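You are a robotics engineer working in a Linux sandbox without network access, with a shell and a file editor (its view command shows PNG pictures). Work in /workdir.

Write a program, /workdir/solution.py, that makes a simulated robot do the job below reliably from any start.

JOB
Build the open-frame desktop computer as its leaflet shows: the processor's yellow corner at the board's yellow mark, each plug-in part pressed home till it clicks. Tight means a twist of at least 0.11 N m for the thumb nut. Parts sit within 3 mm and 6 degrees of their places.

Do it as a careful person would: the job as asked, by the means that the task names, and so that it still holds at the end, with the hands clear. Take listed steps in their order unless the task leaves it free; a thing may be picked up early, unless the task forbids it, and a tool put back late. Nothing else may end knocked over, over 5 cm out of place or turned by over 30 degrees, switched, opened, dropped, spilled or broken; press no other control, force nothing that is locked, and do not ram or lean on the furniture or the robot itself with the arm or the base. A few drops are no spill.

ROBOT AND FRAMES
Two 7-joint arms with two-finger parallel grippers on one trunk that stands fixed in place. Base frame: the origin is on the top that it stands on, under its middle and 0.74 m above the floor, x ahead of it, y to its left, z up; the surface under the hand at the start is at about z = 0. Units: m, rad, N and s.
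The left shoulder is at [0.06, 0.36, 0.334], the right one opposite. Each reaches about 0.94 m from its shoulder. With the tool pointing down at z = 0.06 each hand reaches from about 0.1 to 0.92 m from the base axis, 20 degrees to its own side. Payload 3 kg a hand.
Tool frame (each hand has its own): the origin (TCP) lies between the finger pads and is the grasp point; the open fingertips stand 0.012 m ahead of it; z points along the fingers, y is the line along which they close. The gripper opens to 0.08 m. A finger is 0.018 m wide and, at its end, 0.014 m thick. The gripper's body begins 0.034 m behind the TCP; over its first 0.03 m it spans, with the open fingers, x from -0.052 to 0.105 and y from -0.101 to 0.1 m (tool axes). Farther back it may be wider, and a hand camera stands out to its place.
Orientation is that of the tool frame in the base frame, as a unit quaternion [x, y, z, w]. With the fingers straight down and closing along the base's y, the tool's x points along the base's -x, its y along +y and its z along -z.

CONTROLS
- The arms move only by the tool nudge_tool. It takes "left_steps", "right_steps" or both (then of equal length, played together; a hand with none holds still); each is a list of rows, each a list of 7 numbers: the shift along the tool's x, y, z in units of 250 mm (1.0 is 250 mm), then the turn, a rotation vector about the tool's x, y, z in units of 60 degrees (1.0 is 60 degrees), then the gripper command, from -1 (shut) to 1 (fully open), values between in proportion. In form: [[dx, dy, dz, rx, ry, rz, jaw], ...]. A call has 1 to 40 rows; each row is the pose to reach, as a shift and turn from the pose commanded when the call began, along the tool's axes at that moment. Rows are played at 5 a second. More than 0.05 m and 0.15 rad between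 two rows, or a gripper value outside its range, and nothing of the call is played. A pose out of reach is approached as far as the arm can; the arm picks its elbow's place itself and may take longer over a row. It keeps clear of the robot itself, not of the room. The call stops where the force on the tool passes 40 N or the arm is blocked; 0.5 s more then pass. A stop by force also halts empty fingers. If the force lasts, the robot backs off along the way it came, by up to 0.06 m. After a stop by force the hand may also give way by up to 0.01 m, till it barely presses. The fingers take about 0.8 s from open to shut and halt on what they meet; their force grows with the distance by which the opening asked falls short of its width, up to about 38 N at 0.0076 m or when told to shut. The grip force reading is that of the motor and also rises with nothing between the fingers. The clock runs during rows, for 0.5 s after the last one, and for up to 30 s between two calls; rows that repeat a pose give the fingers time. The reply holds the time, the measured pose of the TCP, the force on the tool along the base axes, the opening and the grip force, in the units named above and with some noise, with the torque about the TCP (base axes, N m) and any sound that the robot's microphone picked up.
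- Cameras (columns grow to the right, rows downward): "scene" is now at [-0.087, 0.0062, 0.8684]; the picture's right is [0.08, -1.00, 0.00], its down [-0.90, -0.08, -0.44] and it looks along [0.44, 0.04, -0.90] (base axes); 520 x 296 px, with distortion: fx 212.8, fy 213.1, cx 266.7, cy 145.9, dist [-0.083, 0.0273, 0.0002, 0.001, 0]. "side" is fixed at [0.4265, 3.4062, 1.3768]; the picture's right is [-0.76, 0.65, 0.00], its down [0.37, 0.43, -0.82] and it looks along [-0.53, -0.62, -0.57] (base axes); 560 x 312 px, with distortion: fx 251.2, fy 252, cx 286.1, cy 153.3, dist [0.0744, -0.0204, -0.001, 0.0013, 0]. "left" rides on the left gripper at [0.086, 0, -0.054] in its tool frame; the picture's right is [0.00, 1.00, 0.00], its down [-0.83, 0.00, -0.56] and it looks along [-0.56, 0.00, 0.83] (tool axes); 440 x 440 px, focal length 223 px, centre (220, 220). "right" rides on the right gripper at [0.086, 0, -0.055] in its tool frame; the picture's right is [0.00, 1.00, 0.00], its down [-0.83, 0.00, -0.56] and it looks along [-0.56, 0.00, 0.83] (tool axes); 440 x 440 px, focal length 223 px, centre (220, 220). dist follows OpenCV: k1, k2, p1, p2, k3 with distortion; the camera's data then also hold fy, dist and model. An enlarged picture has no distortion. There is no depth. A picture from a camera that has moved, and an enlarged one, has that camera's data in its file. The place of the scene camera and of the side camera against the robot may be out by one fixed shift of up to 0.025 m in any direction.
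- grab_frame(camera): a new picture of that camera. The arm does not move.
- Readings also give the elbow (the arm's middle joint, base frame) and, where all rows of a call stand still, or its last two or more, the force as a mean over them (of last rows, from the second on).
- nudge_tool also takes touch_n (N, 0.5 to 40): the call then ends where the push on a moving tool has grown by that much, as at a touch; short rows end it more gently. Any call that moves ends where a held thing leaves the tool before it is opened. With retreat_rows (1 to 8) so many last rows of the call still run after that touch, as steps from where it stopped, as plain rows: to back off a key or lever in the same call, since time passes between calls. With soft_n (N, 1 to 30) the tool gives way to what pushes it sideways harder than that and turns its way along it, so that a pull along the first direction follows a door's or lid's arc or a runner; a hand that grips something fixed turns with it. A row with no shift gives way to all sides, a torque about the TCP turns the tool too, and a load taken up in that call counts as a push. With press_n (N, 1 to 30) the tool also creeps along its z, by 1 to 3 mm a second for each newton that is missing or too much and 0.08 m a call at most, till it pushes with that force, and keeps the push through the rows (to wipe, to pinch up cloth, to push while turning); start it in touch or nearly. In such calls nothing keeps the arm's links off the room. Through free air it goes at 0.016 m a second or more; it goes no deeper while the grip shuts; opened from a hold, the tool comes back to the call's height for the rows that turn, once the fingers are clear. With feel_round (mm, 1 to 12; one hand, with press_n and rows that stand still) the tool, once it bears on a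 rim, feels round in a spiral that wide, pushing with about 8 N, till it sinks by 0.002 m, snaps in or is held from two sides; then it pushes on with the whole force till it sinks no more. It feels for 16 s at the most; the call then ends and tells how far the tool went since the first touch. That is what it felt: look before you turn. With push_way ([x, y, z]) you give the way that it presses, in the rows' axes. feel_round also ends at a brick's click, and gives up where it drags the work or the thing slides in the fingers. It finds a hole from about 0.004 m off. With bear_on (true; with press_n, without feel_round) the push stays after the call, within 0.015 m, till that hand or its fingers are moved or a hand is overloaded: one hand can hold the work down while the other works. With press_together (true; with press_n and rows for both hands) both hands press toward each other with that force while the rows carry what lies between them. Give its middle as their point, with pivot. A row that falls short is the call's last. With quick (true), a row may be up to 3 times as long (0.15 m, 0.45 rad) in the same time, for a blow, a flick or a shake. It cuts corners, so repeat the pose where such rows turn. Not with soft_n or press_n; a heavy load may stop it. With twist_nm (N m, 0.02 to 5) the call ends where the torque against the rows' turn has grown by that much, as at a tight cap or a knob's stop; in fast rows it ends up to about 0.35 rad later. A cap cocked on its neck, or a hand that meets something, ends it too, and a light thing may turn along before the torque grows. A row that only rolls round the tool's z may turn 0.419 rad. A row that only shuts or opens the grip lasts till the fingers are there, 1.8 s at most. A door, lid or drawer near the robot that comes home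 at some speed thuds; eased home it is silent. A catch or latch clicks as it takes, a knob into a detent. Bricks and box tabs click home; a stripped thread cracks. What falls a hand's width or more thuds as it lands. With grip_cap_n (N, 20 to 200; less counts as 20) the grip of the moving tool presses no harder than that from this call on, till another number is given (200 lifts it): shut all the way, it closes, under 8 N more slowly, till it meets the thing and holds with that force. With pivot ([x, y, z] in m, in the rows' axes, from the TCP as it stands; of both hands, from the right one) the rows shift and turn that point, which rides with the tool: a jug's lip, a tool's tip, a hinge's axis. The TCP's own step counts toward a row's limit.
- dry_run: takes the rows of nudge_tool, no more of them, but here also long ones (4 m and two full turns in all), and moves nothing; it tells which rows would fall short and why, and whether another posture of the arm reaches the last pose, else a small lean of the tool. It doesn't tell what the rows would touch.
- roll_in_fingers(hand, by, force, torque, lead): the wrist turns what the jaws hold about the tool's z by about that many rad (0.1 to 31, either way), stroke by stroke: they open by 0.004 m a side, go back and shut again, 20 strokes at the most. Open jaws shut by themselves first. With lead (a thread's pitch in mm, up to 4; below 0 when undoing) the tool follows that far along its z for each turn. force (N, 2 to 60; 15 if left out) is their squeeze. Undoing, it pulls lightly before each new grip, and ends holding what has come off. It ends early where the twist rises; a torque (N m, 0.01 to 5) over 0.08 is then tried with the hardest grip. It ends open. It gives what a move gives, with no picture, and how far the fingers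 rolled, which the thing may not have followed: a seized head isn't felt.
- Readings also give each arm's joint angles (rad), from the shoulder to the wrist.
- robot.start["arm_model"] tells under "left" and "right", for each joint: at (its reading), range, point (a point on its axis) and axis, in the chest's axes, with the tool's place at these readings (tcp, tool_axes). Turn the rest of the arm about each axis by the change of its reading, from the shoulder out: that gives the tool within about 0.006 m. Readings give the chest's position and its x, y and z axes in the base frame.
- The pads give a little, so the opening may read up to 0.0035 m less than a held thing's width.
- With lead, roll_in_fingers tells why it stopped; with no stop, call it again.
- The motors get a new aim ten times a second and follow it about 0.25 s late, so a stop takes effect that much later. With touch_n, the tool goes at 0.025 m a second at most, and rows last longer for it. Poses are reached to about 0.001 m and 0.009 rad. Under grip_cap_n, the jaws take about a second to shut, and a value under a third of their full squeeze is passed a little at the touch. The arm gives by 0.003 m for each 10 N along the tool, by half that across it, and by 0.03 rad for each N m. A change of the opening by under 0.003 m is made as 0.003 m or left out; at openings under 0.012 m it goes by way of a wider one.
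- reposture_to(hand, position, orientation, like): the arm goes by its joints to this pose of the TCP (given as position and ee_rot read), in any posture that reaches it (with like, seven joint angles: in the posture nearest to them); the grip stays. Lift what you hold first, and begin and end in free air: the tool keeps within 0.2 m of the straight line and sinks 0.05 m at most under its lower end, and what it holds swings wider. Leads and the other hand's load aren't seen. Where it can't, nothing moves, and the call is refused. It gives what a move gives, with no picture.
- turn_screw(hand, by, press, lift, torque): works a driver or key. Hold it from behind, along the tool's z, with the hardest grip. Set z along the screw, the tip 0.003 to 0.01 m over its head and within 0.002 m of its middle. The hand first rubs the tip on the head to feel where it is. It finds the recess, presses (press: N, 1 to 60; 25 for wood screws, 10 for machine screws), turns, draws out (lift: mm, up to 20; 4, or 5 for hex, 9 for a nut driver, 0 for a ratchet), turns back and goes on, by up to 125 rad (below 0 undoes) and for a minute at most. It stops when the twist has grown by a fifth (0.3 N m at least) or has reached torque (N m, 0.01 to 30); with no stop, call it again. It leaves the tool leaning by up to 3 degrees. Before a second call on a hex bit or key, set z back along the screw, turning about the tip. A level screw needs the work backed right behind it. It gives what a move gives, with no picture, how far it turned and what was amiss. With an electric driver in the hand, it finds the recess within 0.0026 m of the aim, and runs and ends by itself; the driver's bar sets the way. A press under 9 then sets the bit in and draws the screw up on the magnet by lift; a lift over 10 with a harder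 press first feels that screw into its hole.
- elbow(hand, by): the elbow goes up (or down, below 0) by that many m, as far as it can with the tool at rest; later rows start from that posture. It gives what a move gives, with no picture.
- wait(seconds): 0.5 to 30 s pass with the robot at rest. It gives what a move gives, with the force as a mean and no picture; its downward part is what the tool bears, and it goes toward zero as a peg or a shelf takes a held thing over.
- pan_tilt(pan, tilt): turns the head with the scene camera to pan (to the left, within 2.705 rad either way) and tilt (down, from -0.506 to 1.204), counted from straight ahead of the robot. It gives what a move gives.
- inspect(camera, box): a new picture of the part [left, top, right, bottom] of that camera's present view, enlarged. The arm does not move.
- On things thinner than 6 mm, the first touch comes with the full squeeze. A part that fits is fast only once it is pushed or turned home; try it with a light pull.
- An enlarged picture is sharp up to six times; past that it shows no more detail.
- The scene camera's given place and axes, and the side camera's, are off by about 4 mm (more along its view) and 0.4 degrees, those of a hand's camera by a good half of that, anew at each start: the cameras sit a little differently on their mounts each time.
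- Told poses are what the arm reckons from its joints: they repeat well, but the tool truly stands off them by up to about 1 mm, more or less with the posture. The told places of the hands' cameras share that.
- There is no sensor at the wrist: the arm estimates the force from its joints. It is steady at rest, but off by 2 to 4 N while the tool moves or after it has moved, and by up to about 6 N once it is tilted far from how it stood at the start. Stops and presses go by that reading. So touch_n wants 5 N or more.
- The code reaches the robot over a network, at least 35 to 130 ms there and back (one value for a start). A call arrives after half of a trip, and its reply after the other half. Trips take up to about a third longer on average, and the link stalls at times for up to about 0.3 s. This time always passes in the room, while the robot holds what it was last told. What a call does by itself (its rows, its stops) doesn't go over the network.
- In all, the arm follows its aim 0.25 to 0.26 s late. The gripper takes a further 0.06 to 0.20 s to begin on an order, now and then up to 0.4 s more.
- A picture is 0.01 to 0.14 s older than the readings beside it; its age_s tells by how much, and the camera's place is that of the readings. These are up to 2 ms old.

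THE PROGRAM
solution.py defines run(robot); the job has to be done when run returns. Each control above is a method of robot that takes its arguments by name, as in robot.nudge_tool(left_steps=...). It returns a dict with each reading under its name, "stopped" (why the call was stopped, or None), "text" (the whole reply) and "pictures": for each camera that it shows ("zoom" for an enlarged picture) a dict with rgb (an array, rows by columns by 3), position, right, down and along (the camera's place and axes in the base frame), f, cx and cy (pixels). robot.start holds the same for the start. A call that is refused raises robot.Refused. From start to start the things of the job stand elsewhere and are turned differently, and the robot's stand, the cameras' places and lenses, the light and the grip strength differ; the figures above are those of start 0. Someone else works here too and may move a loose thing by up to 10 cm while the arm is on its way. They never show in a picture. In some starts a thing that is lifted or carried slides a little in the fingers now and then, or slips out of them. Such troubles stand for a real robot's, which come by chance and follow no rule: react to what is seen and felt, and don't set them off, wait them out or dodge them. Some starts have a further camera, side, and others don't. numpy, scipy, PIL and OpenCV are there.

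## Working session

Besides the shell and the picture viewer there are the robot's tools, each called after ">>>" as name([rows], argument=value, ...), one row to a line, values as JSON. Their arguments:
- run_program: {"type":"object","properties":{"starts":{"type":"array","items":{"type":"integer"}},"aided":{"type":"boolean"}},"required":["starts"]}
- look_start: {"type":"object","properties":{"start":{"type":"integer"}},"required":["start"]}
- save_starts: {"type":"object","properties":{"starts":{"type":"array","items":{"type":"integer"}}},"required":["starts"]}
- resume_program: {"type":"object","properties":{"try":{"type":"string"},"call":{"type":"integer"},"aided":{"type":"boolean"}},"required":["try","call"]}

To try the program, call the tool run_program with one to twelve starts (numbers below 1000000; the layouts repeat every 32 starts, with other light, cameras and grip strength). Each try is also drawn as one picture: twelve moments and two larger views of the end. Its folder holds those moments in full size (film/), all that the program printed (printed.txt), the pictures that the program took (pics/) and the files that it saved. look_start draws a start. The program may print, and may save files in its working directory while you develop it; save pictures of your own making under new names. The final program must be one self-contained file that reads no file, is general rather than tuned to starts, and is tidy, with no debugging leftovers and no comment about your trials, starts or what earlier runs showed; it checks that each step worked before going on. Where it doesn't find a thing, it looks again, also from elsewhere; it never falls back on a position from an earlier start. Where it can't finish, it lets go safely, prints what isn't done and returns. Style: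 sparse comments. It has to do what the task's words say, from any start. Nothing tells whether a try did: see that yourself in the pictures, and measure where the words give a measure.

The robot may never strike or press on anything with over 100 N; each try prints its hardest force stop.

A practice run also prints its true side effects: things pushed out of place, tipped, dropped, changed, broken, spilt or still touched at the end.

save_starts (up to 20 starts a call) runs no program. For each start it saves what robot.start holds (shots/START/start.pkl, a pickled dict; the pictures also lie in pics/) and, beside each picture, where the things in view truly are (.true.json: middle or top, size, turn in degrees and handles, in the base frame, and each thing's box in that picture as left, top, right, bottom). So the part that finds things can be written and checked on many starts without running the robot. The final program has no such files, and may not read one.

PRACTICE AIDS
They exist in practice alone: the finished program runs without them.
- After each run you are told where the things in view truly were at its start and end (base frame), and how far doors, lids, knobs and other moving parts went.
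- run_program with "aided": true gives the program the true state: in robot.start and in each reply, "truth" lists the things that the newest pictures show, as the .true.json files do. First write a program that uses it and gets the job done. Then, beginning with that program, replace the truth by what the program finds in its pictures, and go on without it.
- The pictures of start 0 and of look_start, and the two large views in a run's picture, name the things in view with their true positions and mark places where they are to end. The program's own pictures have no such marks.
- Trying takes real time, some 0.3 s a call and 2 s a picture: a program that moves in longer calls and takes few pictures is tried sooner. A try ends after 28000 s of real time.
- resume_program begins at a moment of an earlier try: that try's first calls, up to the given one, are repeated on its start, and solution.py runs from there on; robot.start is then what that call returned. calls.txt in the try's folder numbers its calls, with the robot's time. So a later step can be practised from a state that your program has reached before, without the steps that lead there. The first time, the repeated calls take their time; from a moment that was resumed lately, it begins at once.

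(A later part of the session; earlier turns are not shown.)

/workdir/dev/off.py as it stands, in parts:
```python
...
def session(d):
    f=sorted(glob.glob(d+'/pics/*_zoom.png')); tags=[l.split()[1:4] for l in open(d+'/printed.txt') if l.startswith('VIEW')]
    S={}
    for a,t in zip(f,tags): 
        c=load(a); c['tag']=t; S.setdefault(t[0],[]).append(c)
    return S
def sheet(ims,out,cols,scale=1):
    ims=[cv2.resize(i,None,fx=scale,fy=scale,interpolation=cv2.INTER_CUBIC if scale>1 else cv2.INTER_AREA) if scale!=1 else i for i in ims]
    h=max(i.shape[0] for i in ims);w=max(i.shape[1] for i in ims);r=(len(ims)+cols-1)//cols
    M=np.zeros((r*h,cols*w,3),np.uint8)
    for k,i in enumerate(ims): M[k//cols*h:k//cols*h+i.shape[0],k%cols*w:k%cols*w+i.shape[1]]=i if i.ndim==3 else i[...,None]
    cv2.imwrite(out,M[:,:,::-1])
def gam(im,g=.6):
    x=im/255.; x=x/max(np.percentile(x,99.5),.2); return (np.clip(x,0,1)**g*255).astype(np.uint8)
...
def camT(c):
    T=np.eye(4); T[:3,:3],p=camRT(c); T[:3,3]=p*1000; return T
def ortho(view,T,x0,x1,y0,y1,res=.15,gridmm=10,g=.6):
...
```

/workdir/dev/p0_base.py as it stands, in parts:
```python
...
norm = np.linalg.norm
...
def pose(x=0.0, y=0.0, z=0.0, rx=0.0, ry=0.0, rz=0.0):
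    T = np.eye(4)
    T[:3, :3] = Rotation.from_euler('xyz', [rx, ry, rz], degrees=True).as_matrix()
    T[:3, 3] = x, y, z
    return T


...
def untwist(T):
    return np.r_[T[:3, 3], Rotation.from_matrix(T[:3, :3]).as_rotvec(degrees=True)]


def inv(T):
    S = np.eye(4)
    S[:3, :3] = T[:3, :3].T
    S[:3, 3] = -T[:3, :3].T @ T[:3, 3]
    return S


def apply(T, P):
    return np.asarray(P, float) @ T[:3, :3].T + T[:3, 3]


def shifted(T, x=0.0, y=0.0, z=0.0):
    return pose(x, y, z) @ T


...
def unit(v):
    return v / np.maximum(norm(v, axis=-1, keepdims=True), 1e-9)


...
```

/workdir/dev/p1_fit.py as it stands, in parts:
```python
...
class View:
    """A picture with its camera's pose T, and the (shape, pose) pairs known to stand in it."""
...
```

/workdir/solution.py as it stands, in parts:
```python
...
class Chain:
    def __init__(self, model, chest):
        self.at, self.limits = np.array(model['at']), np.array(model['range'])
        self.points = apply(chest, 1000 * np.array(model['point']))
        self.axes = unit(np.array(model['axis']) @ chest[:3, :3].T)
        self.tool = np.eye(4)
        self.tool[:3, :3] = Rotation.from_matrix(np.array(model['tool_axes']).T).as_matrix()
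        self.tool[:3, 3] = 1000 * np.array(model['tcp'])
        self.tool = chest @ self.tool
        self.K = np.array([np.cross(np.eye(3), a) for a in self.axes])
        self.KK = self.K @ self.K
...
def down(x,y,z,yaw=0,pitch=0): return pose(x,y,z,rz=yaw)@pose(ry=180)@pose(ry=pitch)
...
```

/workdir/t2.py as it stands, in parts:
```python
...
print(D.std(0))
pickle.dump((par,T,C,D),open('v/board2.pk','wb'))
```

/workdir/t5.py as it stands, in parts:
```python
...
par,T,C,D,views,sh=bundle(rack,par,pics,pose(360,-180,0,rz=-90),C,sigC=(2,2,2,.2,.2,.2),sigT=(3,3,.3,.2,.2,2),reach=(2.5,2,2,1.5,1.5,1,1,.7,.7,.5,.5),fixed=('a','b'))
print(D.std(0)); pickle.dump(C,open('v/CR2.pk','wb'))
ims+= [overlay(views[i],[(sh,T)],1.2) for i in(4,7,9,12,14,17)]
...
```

View /workdir/v/a.png

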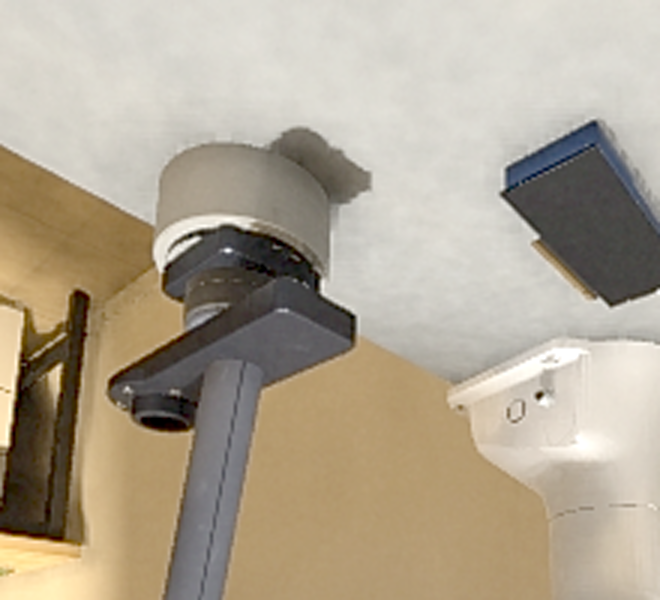

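```bash
cd /workdir; cat > dev/p3_arm.py <<'E'
# ---------------------------------------------------------------- arm postures and paths

MOUNT = pose(86.0, 0, -54.5) @ pose(ry=-34.1) @ pose(rz=90)
HAND_BALLS = np.array([(0, y, -68, 38) for y in (-68, -23, 23, 68)] + [(82, 0, -66, 30), (45, 0, -88, 22)]
                      + [(0, y, -9, 21) for y in (-48, -16, 16, 48)], float)


def hand_down(x, y, z, yaw=0.0, lean=0.0):
    """Fingers down, the camera toward the robot at yaw 0; a lean of 34 has the camera look straight down."""
    return pose(x, y, z, rz=yaw) @ pose(ry=180 + lean)


def beads(a, b, radius):
    n = int(norm(np.subtract(b, a)) / radius) + 2
    return np.c_[np.linspace(a, b, n), np.full(n, radius)]


STAND = np.vstack([beads((5, 0, 120), (-160, 0, 830), 22), beads((-80, 0, 100), (42, 0, 100), 35),
                   [(0, 0, 30, 54), (-120, 0, 890, 75)]]
                  + [np.r_[beads((60, y, 130), (60, y, 300), 60), beads((55, y, 35), (-20, y, 35), 80)]
                     for y in (-360, 360)])


class Chain:
    """One arm's kinematics, with balls that cover its links."""

    def __init__(self, model, chest):
        self.at, self.limits = np.array(model['at']), np.array(model['range'])
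        self.points = P = apply(chest, 1000 * np.array(model['point']))
        self.axes = A = unit(np.array(model['axis']))
        tool = pose(*(1000 * np.array(model['tcp'])))
        tool[:3, :3] = Rotation.from_matrix(np.array(model['tool_axes']).T).as_matrix()
        self.tool = chest @ tool
        self.K = np.array([np.cross(np.eye(3), a) for a in A])
        fore = A[4] * np.sign(A[4] @ (P[4] - P[3]))
        balls = [(0, P[0] + s * A[1], 62) for s in (-55, 55)]
        balls += [(2, P[0] + t * (P[2] - P[0]), 60) for t in (0.3, 0.55, 0.8)]
        balls += [(2, P[3] + s * A[3], 62) for s in (-55, 55)]
        balls += [(4, P[4] - d * fore, 60) for d in (320, 250, 190)]
        balls += [(4, P[4] - d * fore + s * A[5], r) for d, r in ((125, 42), (62, 46), (0, 52)) for s in (-55, 55)]
        balls += [(6, apply(self.tool, (0, 0, -d)), 48) for d in (250, 187, 125)]
        balls += [(6, apply(self.tool, b[:3]), b[3]) for b in HAND_BALLS]
        self.link, self.middles, self.radii = (np.array(column) for column in zip(*balls))

    def links(self, Q):
        d = (np.atleast_2d(Q) - self.at)[..., None, None]
        L = np.tile(np.eye(4), (len(d), 7, 1, 1))
        L[..., :3, :3] += np.sin(d) * self.K + (1 - np.cos(d)) * (self.K @ self.K)
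        L[..., :3, 3] = self.points - (L[..., :3, :3] @ self.points[..., None])[..., 0]
        for i in range(1, 7):
            L[:, i] = L[:, i - 1] @ L[:, i]
        return L

    def tools(self, Q):
        return self.links(Q)[:, 6] @ self.tool

    def balls(self, Q, load=()):
        load = np.reshape(load, (-1, 4))
        L = self.links(Q)[:, np.r_[self.link, np.full(len(load), 6)]]
        middles = np.vstack([self.middles, apply(self.tool, load[:, :3])])
        return (L[..., :3, :3] @ middles[..., None])[..., 0] + L[..., :3, 3], np.r_[self.radii, load[:, 3]]

    def solve(self, T, Q, swing=None, rounds=45):
        """Joint angles for T from each seed in Q; `swing` asks for the elbow that far out of the upright plane."""
        Q = np.array(Q, float)
        swing = np.full(len(Q), np.nan) if swing is None else swing
        side = unit(np.cross((0, 0, 1), T[:3, 3] - 200 * T[:3, 2] - self.points[0]))
        for i in range(rounds + 1):
            L = self.links(Q)
            F = L[:, 6] @ self.tool
            a = (L[..., :3, :3] @ self.axes[..., None])[..., 0]
            p = (L[..., :3, :3] @ self.points[..., None])[..., 0] + L[..., :3, 3]
            error = np.c_[(T[:3, 3] - F[:, :3, 3]) / 300,
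                          Rotation.from_matrix(T[:3, :3] @ F[:, :3, :3].transpose(0, 2, 1)).as_rotvec()]
            if i == rounds:
                return Q, norm(error, axis=1) < 1.5e-3
            asked = np.isfinite(swing) * (0.4 if i < rounds - 10 else 0.0)
            row = (np.cross(a, p[:, 3:4] - p) @ side) * (np.arange(7) < 3) / 300 * asked[:, None]
            J = np.concatenate([np.cross(a, F[:, None, :3, 3] - p) / 300, a, row[..., None]], 2)
            error = np.c_[error, asked * (np.nan_to_num(swing) - (p[:, 3] - self.points[0]) @ side) / 300]
            for _ in range(2):
                step = np.linalg.solve(J @ J.transpose(0, 2, 1) + 2e-4 * np.eye(7), J @ error[..., None])[..., 0]
                stuck = ((Q <= self.limits[:, 0] + 0.03) & (step < 0)) | ((Q >= self.limits[:, 1] - 0.03) & (step > 0))
                if not stuck.any():
                    break
                J = J * ~stuck[..., None]
            step *= np.minimum(1, 0.4 / (norm(step, axis=1, keepdims=True) + 1e-9))
            Q = np.clip(Q + step, self.limits[:, 0] + 0.03, self.limits[:, 1] - 0.03)

    def postures(self, T, near, spare=0):
        way = T[:3, 3] - 200 * T[:3, 2] - self.points[0]
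        heading = np.arctan2(way[1], way[0]) * self.axes[0, 2]
        seeds = [(s, heading, 0.25, 0, 2.3, 0, 0.9, roll) for s in (0, -90, 90, -190, 190) for roll in (-2.6, -0.8, 1.0)]
        loose = np.vstack([near, np.random.default_rng(spare).uniform(*self.limits.T, (spare, 7))])
        seeds = np.vstack([seeds, np.c_[np.full(len(loose), np.nan), loose]])
        Q, solved = self.solve(T, seeds[:, 1:], seeds[:, 0])
        return Q[solved]

    def strain(self, Q):
        margin = np.minimum(Q - self.limits[:, 0], self.limits[:, 1] - Q)
        wanted = np.array([0.3, 0.3, 0.3, 0.14, 0.3, 0.3, 0.3])
        elbow = self.balls(Q)[0][:, 5:7, 2].mean(1)
        return (3 * (np.maximum(0, 1 - margin / wanted) ** 2).sum(1) + 0.35 * np.abs(Q[:, [2, 4]]).sum(1)
                + np.maximum(0, 560 - elbow) / 200)


def box_distance(P, T, half):
    d = np.abs(apply(inv(T), P)) - half
    return norm(np.maximum(d, 0), axis=-1) + np.minimum(d.max(-1), 0)


def ball_distance(P, balls):
    square = (P * P).sum(-1)[..., None] + (balls[:, :3] ** 2).sum(1) - 2 * P @ balls[:, :3].T
    return (np.sqrt(np.maximum(square, 0)) - balls[:, 3]).min(-1)


class Space:
    """What an arm has to keep off: the room's boxes, the things' boxes, the robot's stand and the other arm."""

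    def __init__(self, chain, room, things, other, load=()):
        self.chain, self.room, self.things, self.load = chain, room, things, load
        self.balls = np.vstack([STAND, np.reshape(other, (-1, 4))])

    def clearance(self, Q, in_transit=True):
        P, r = self.chain.balls(Q, self.load)
        P, r = P[:, 2:], r[2:]
        hand = len(self.chain.radii) - len(HAND_BALLS) - 2
        own = ball_distance(P[:, 5:], self.balls) - r[5:]
        far = ball_distance(P[:, :5], self.balls[np.abs(self.balls[:, 1] - self.chain.points[0, 1]) > 1]) - r[:5]
        upper = (norm(P[:, hand - 3:, None] - np.concatenate([self.chain.balls(Q)[0][:, :2], P[:, :3]], 1)[:, None],
                      axis=-1).min(2) - 60 - r[hand - 3:])
        free = np.min([box_distance(P, *b) for b in self.room], 0) - r
        low = np.min([P[..., 2]] + [box_distance(P, *b) for b in self.things], 0) - r
        if not in_transit:
            own, free, low = own[:, :hand + 1], free[:, :hand + 6], low[:, :hand]
        return np.hstack([own, far, upper, free, low]).min(1)

    def passable(self, a, b, margin):
        return self.clearance(np.linspace(a, b, int(np.abs(b - a).max() / 0.03) + 2)).min() > margin

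    def path(self, a, b, seed=0):
        margin = min(18.0, self.clearance(np.array([a, b])).min() - 2.0)
        if self.passable(a, b, margin):
            return [a, b]
        rng = np.random.default_rng(seed)
        trees = [[(a, None)], [(b, None)]]
        for k in range(900):
            middle = a + rng.uniform() * (b - a)
            aim = np.clip(middle + rng.normal(size=7) * min(1.2, 0.15 + k / 150), *(self.chain.limits.T + [[0.1], [-0.1]]))
            tips = []
            for tree in (trees if k % 2 else trees[::-1]):
                node = min(tree, key=lambda n: norm(n[0] - aim))
                line = np.linspace(node[0], aim, int(np.abs(aim - node[0]).max() / 0.03) + 2)
                blocked = np.flatnonzero(self.clearance(line) <= margin)
                if len(blocked):
                    if blocked[0] < 6:
                        break
                    aim = line[blocked[0] - 3]
                tree.append((aim, node))
                tips.append((tree[-1], not len(blocked)))
            if len(tips) == 2 and tips[1][1]:
                halves = [[], []]
                for half, (node, _) in zip(halves, tips if k % 2 else tips[::-1]):
                    while node:
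                        half.append(node[0])
                        node = node[1]
                return self.shortened(halves[0][::-1] + halves[1][1:], margin)
        return None

    def shortened(self, path, margin):
        for _ in range(2):
            points = [q for a, b in zip(path, path[1:]) for q in np.linspace(a, b, 4)[:-1]] + [path[-1]]
            path, i = [points[0]], 0
            while i < len(points) - 1:
                i = next((j for j in range(len(points) - 1, i + 1, -1) if self.passable(points[i], points[j], margin)), i + 1)
                path.append(points[i])
            path = path[::-1]
        return path


E
cat > dev/arm1.py <<'E'
import time
np.set_printoptions(suppress=True,precision=3,linewidth=170)
def show(T):
    return np.round(np.r_[T[:3,3],Rotation.from_matrix(T[:3,:3]).as_euler('xyz',degrees=True)],2).tolist()
def readT(r,side):
    T=np.eye(4); T[:3,:3]=Rotation.from_quat(r[side+'_ee_rot']).as_matrix(); T[:3,3]=1000*np.array(r[side+'_position']); return T
def roomof(x,y):
    return [(pose(x+600,0,0),np.array([500,2000,2000.])),(pose(0,y-1120,0),np.array([2000,500,2000.])),(pose(x,y,133,ry=36)@pose(x=40),np.array([42,210,165.]))]
class Arm:
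    def __init__(s,robot,side):
        s.robot,s.side=robot,side; st=robot.start
        s.ch=Chain(st['arm_model'][side],pose(*(1000*np.array(st['chest position'])))); s.take(st); s.cmd=s.T; s.jaw=1.; s.load=()
        s.room=roomof(583,90); s.things=[(pose(300,0,0),np.array([400,700,55.]))]
    def take(s,r):
        s.r=r; s.T=readT(r,s.side); s.q=np.array(r[s.side+'_joint angles'])
    def space(s):
        P,r=s.other.ch.balls(s.other.q); return Space(s.ch,s.room,s.things,np.c_[P[0],r],s.load)
    def go(s,T):
        sp=s.space(); t=time.time()
        for spare in(0,60,300):
            Q=s.ch.postures(T,s.q,spare)
            if not len(Q): continue
            c=sp.clearance(Q); cost=s.ch.strain(Q)+np.maximum(0,30-c)/15+.1*np.abs(Q-s.q).max(1)+100*(c<0)
            if cost.min()<3: break
        if not len(Q) or cost.min()>100: print('NO POSTURE',show(T),len(Q) and c.max()); return False
        path=sp.path(s.q,Q[cost.argmin()])
        if path is None: print('NO PATH',show(T)); return False
        for a,b in zip(path,path[1:]):
            n=int(np.abs(b-a)[:6].max()/1.2)+1
            for q in np.linspace(a,b,n+1)[1:]:
                G=T if np.allclose(q,path[-1]) else s.ch.tools(q)[0]
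                try: r=s.robot.reposture_to(hand=s.side,position=(G[:3,3]/1000).tolist(),orientation=Rotation.from_matrix(G[:3,:3]).as_quat().tolist(),like=q.tolist())
                except s.robot.Refused as e: print('REFUSED',e,q); s.cmd=s.T; return False
                s.take(r); s.cmd=G
                if r['stopped'] or np.abs(s.q-q).max()>.1: print('ODD',r['stopped'],s.q-q)
        if len(path)>2 or cost.min()>2: print('go',s.side,show(T),len(path),'cost %.1f'%cost.min(),s.q)
        return True
    def nudge(s,G,jaw=None,step=40,hold=0,**kw):
        if jaw is not None: s.jaw=jaw/40-1
        d=untwist(inv(s.cmd)@G); n=int(max(norm(d[:3])/step,norm(d[3:])/7))+1
        rows=[(np.r_[d[:3]/250,d[3:]/60]*k/n).tolist()+[s.jaw] for k in range(1,n+1)]; rows+=[rows[-1]]*hold
        r=s.robot.nudge_tool(**{s.side+'_steps':rows},**kw); s.take(r); s.cmd=s.T if r['stopped'] else G
        return r
    def aim(s,P,dist,yaw=0,lean=0):
        T=hand_down(0,0,0,yaw,lean); cam=T@MOUNT
        return s.go(shifted(T,*(np.array(P)-dist*cam[:3,2]-cam[:3,3])))
    def zoom(s,z,P=None,tag=''):
        u=v=220
        if P is not None:
            Q=apply(inv(s.T@MOUNT),P); u,v=np.clip(Q[:2]/Q[2]*223+220,220/z,440-220/z)
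        h=220/z; r=s.robot.inspect(camera=s.side,box=[float(u-h),float(v-h),float(u+h),float(v+h)]); print('VIEW',tag,s.side,z,show(s.T),show(s.other.T)); return r
def arms(robot):
    L,R=Arm(robot,'left'),Arm(robot,'right'); L.other,R.other=R,L; return L,R
E
cat > dev/e1.py <<'E'
def run(robot):
    L,R=arms(robot)
    L.room=R.room=roomof(683,90)
    R.go(hand_down(400,-330,300))
    H=hand_down(400,100,250,0)
    L.go(H)
    L.zoom(2,apply(H,(0,-30,-10)),'own');L.zoom(2,apply(H,(0,30,-10)),'own'); L.zoom(6,apply(H,(0,42,0)),'own')
    for yaw in (0,90,180,45):
        L.go(hand_down(400,100,250,yaw))
        R.aim((400,100,290),300,90,-48); R.zoom(1.8,tag='hand'); R.zoom(4,apply(L.T,(0,0,-15)),'hand')
    L.go(hand_down(400,100,300,90,-90)); R.zoom(1.8,apply(L.T,(0,0,-15)),tag='hand')
    L.nudge(L.cmd,10,hold=5); print(L.r['left_grip_width']); R.zoom(6,apply(L.T,(0,0,0)),'hand')
    L.go(hand_down(400,100,250,90)); R.zoom(6,apply(L.T,(0,0,-10)),'hand')
    L.zoom(4,apply(L.T,(0,0,-10)),'own')
    L.nudge(L.cmd,0,hold=5); print(L.r['left_grip_width'],L.r['left_finger_force']); R.zoom(6,apply(L.T,(0,0,-10)),'hand')
    L.zoom(4,apply(L.T,(0,0,-10)),'own')
    L.nudge(L.cmd,80,hold=5)
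    R.go(hand_down(450,-330,300))
    for yaw,lean in((0,0),(-90,0),(-90,34),(90,0),(180,0),(180,-20),(-135,15)):
        if L.aim((158,-147,10),240,yaw,lean): L.zoom(2.6,tag='gpu')
    L.go(hand_down(400,300,300))
    for yaw,lean in((0,34),(0,15),(-90,0),(90,0),(180,0),(-135,-10)):
        if R.aim((282,-291,16),200,yaw,lean): R.zoom(6,tag='button')
E
cat dev/p0_base.py dev/p3_arm.py dev/arm1.py dev/e1.py > solution.py
```

```text
(no output)
```

>>> run_program(starts=[0])

```text
start 0: the program ran to its end; ended at 98 s after 68 calls; force stops 0; side effects: none; picture: runs/007_start0/film.png
truly, at the start (base frame, m): open computer frame middle [0.363, 0.08, 0.019], turned -91.0 degrees; main board middle [0.346, 0.33, 0.036], turned -92.0 degrees; brass spacer middle [0.515, 0.217, 0.007], turned 65.0 degrees; brass spacer middle [0.544, 0.466, 0.007], turned 140.0 degrees; processor middle [0.53, 0.299, 0.002], turned 92.0 degrees; thumb nut middle [0.395, 0.43, 0.005], turned 117.0 degrees; thumb nut middle [0.587, 0.47, 0.005], turned 130.0 degrees; memory module middle [0.396, -0.092, 0.026], turned -90.0 degrees; memory module middle [0.396, -0.13, 0.026], turned -90.0 degrees; graphics card middle [0.158, -0.147, 0.01], turned 89.0 degrees; power module middle [0.421, -0.175, 0.029], turned -90.0 degrees; power button module middle [0.282, -0.291, 0.016], turned -79.0 degrees; drive module middle [0.516, -0.189, 0.007], turned -74.0 degrees; heat sink middle [0.541, 0.085, 0.02], turned -90.0 degrees; cooling fan middle [0.534, -0.063, 0.007], turned -91.0 degrees; computer leaflet middle [0.683, 0.09, 0.133], turned -90.0 degrees
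truly, at the end (base frame, m): open computer frame middle [0.363, 0.08, 0.019], turned -91.0 degrees; main board middle [0.346, 0.33, 0.036], turned -92.0 degrees; brass spacer middle [0.515, 0.217, 0.007], turned 65.0 degrees; brass spacer middle [0.544, 0.466, 0.007], turned 140.0 degrees; processor middle [0.53, 0.299, 0.002], turned 92.0 degrees; thumb nut middle [0.395, 0.43, 0.005], turned 117.0 degrees; thumb nut middle [0.587, 0.47, 0.005], turned 130.0 degrees; memory module middle [0.396, -0.092, 0.026], turned -90.0 degrees; memory module middle [0.396, -0.13, 0.026], turned -90.0 degrees; graphics card middle [0.158, -0.147, 0.01], turned 89.0 degrees; wireless card middle [0.434, -0.265, 0.025], turned -90.0 degrees; boot stick middle [0.386, -0.265, 0.03], turned -90.0 degrees; power module middle [0.421, -0.175, 0.029], turned -90.0 degrees; power button module middle [0.282, -0.291, 0.016], turned -79.0 degrees; drive module middle [0.516, -0.189, 0.007], turned -74.0 degrees; heat sink middle [0.541, 0.085, 0.02], turned -90.0 degrees
9, 100.2, 250.6, -179.76, -0.08, -89.84]
VIEW own left 4 [399.9, 100.2, 250.6, -179.76, -0.08, -89.84] [400.1, -99.2, 359.0, 179.95, 47.88, -90.11]
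0.0 26.0
VIEW hand right 6 [400.1, -99.2, 359.0, 179.95, 47.88, -90.11] [399.9, 100.3, 250.3, -179.76, -0.08, -89.84]
VIEW own left 4 [399.9, 100.3, 250.3, -179.76, -0.08, -89.84] [400.1, -99.2, 359.0, 179.95, 47.88, -90.11]
go left [109.45, -147.0, 154.23, 180.0, 0.0, 180.0] 3 cost 0.2 [ 1.44   0.175  0.033  2.365 -0.01   0.6    1.48 ]
VIEW gpu left 2.6 [109.5, -147.8, 154.1, -179.89, 0.0, 179.89] [450.0, -329.9, 300.1, 179.89, 0.0, -180.0]
ODD None [-0.153  0.001  0.151 -0.    -0.026 -0.001  0.013]
VIEW gpu left 2.6 [158.0, -98.7, 154.5, 179.92, 0.08, 89.68] [450.0, -329.9, 300.1, 179.89, 0.0, -180.0]
NO POSTURE [158.0, -187.4, 156.73, 180.0, -34.0, 90.0] -4.904714146164196
VIEW gpu left 2.6 [157.5, -195.8, 154.2, -179.92, 0.24, -89.84] [450.0, -329.9, 300.1, 179.89, 0.0, -180.0]
VIEW gpu left 2.6 [207.0, -147.2, 154.2, -180.0, 0.11, 0.11] [450.0, -329.9, 300.1, 179.89, 0.0, -180.0]
VIEW gpu left 2.6 [253.1, -147.3, 128.9, -179.98, 19.92, 0.12] [450.0, -329.9, 300.1, 179.89, 0.0, -180.0]
VIEW gpu left 2.6 [165.3, -140.0, 162.1, 179.64, -15.03, 44.9] [450.0, -329.9, 300.1, 179.89, 0.0, -180.0]
VIEW button right 6 [321.6, -290.5, 122.7, 179.87, -34.19, -179.96] [399.2, 300.6, 300.4, -179.89, 0.34, -180.0]
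go right [285.52, -291.0, 130.09, 180.0, -15.0, 180.0] 2 cost 2.6 [-0.562 -0.627  1.058  3.012  0.798  0.944 -0.307]
VIEW button right 6 [285.4, -291.1, 129.9, 179.97, -15.06, -179.76] [399.2, 300.6, 300.4, -179.89, 0.34, -180.0]
go right [282.0, -264.87, 127.11, -180.0, 0.0, 90.0] 2 cost 3.7 [ 1.766  0.169 -1.485  2.698 -2.756 -0.457 -1.644]
VIEW button right 6 [281.8, -265.0, 126.6, 179.92, 0.08, 90.32] [399.2, 300.6, 300.4, -179.89, 0.34, -180.0]
go right [282.0, -317.13, 127.11, 180.0, 0.0, -90.0] 2 cost 3.1 [ 1.721  0.264 -1.726  2.773 -2.552 -0.485  1.023]
VIEW button right 6 [282.3, -317.3, 127.1, 179.92, 0.08, -89.84] [399.2, 300.6, 300.4, -179.89, 0.34, -180.0]
go right [308.13, -291.0, 127.11, 180.0, 0.0, -0.0] 2 cost 3.6 [-1.59  -0.255  1.698  2.669 -2.597 -0.497 -0.375]
VIEW button right 6 [308.2, -291.2, 127.2, 179.77, -0.23, 0.0] [399.2, 300.6, 300.4, -179.89, 0.34, -180.0]
go right [313.84, -259.16, 120.89, 180.0, 10.0, 45.0] 2 cost 2.7 [ 0.689 -0.284 -0.354  3.005 -0.312  0.588 -3.295]
VIEW button right 6 [313.5, -259.3, 120.7, -179.99, 10.18, 45.1] [399.2, 300.6, 300.4, -179.89, 0.34, -180.0]
```

```bash
cd /workdir; grep -v VIEW runs/007_start0/printed.txt | head -8; cat > t7.py <<'E'
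import sys,time,pickle; sys.path.insert(0,'dev')
from off import *
d='runs/007_start0'
S=session(d); CR=pickle.load(open('v/CR2.pk','rb')); CL=pickle.load(open('v/board2.pk','rb'))[2]
print({k:len(v) for k,v in S.items()})
L=[l for l in open(d+'/printed.txt') if l.startswith('VIEW hand')]
ims=[]
for i,(c,l) in enumerate(zip(S['hand'],L)):
    o=eval(l[l.rindex('['):]); H=pose(*o); v=View(c,camT(c)@CR)
    front=abs(H[1,0])>.7
    if i in(0,2,4,6): ims.append(ortho(v,H@(pose(rx=-90,rz=90) if front else pose(rx=-90)),-130,130,-40,200,.5,20,.5))
    if i in(1,3,10,11): ims.append(ortho(v,H@(pose(rx=-90,rz=90) if front else pose(rx=-90)),*((-70,70,-20,60,.27) if i==3 else (-35,35,-20,45,.135)),5,.45))
sheet(ims,'v/a.png',3)
sheet([gam(c['rgb'],.5) for c in S['gpu'][:6]+S['button']+[S['own'][i] for i in (1,2,4)]+S['hand'][9:10]],'v/b.png',4,.85)
E
python3 t7.py
```

```text
solution.py:316: UserWarning: Gimbal lock detected. Setting third angle to zero since it is not possible to uniquely determine all angles.
  L.go(hand_down(400,100,300,90,-90)); R.zoom(1.8,apply(L.T,(0,0,-15)),tag='hand')
NO POSTURE [400.0, 100.0, 300.0, -90.0, 90.0, 0.0] -34.78191343500184
0.0104
go left [400.0, 100.0, 250.0, 180.0, 0.0, -90.0] 3 cost 1.1 [ 2.531  0.721 -1.916  2.517  0.787  1.066  1.639]
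0.0 26.0
go left [109.45, -147.0, 154.23, 180.0, 0.0, 180.0] 3 cost 0.2 [ 1.44   0.175  0.033  2.365 -0.01   0.6    1.48 ]
ODD None [-0.153  0.001  0.151 -0.    -0.026 -0.001  0.013]
{'own': 5, 'hand': 12, 'gpu': 6, 'button': 6}
```

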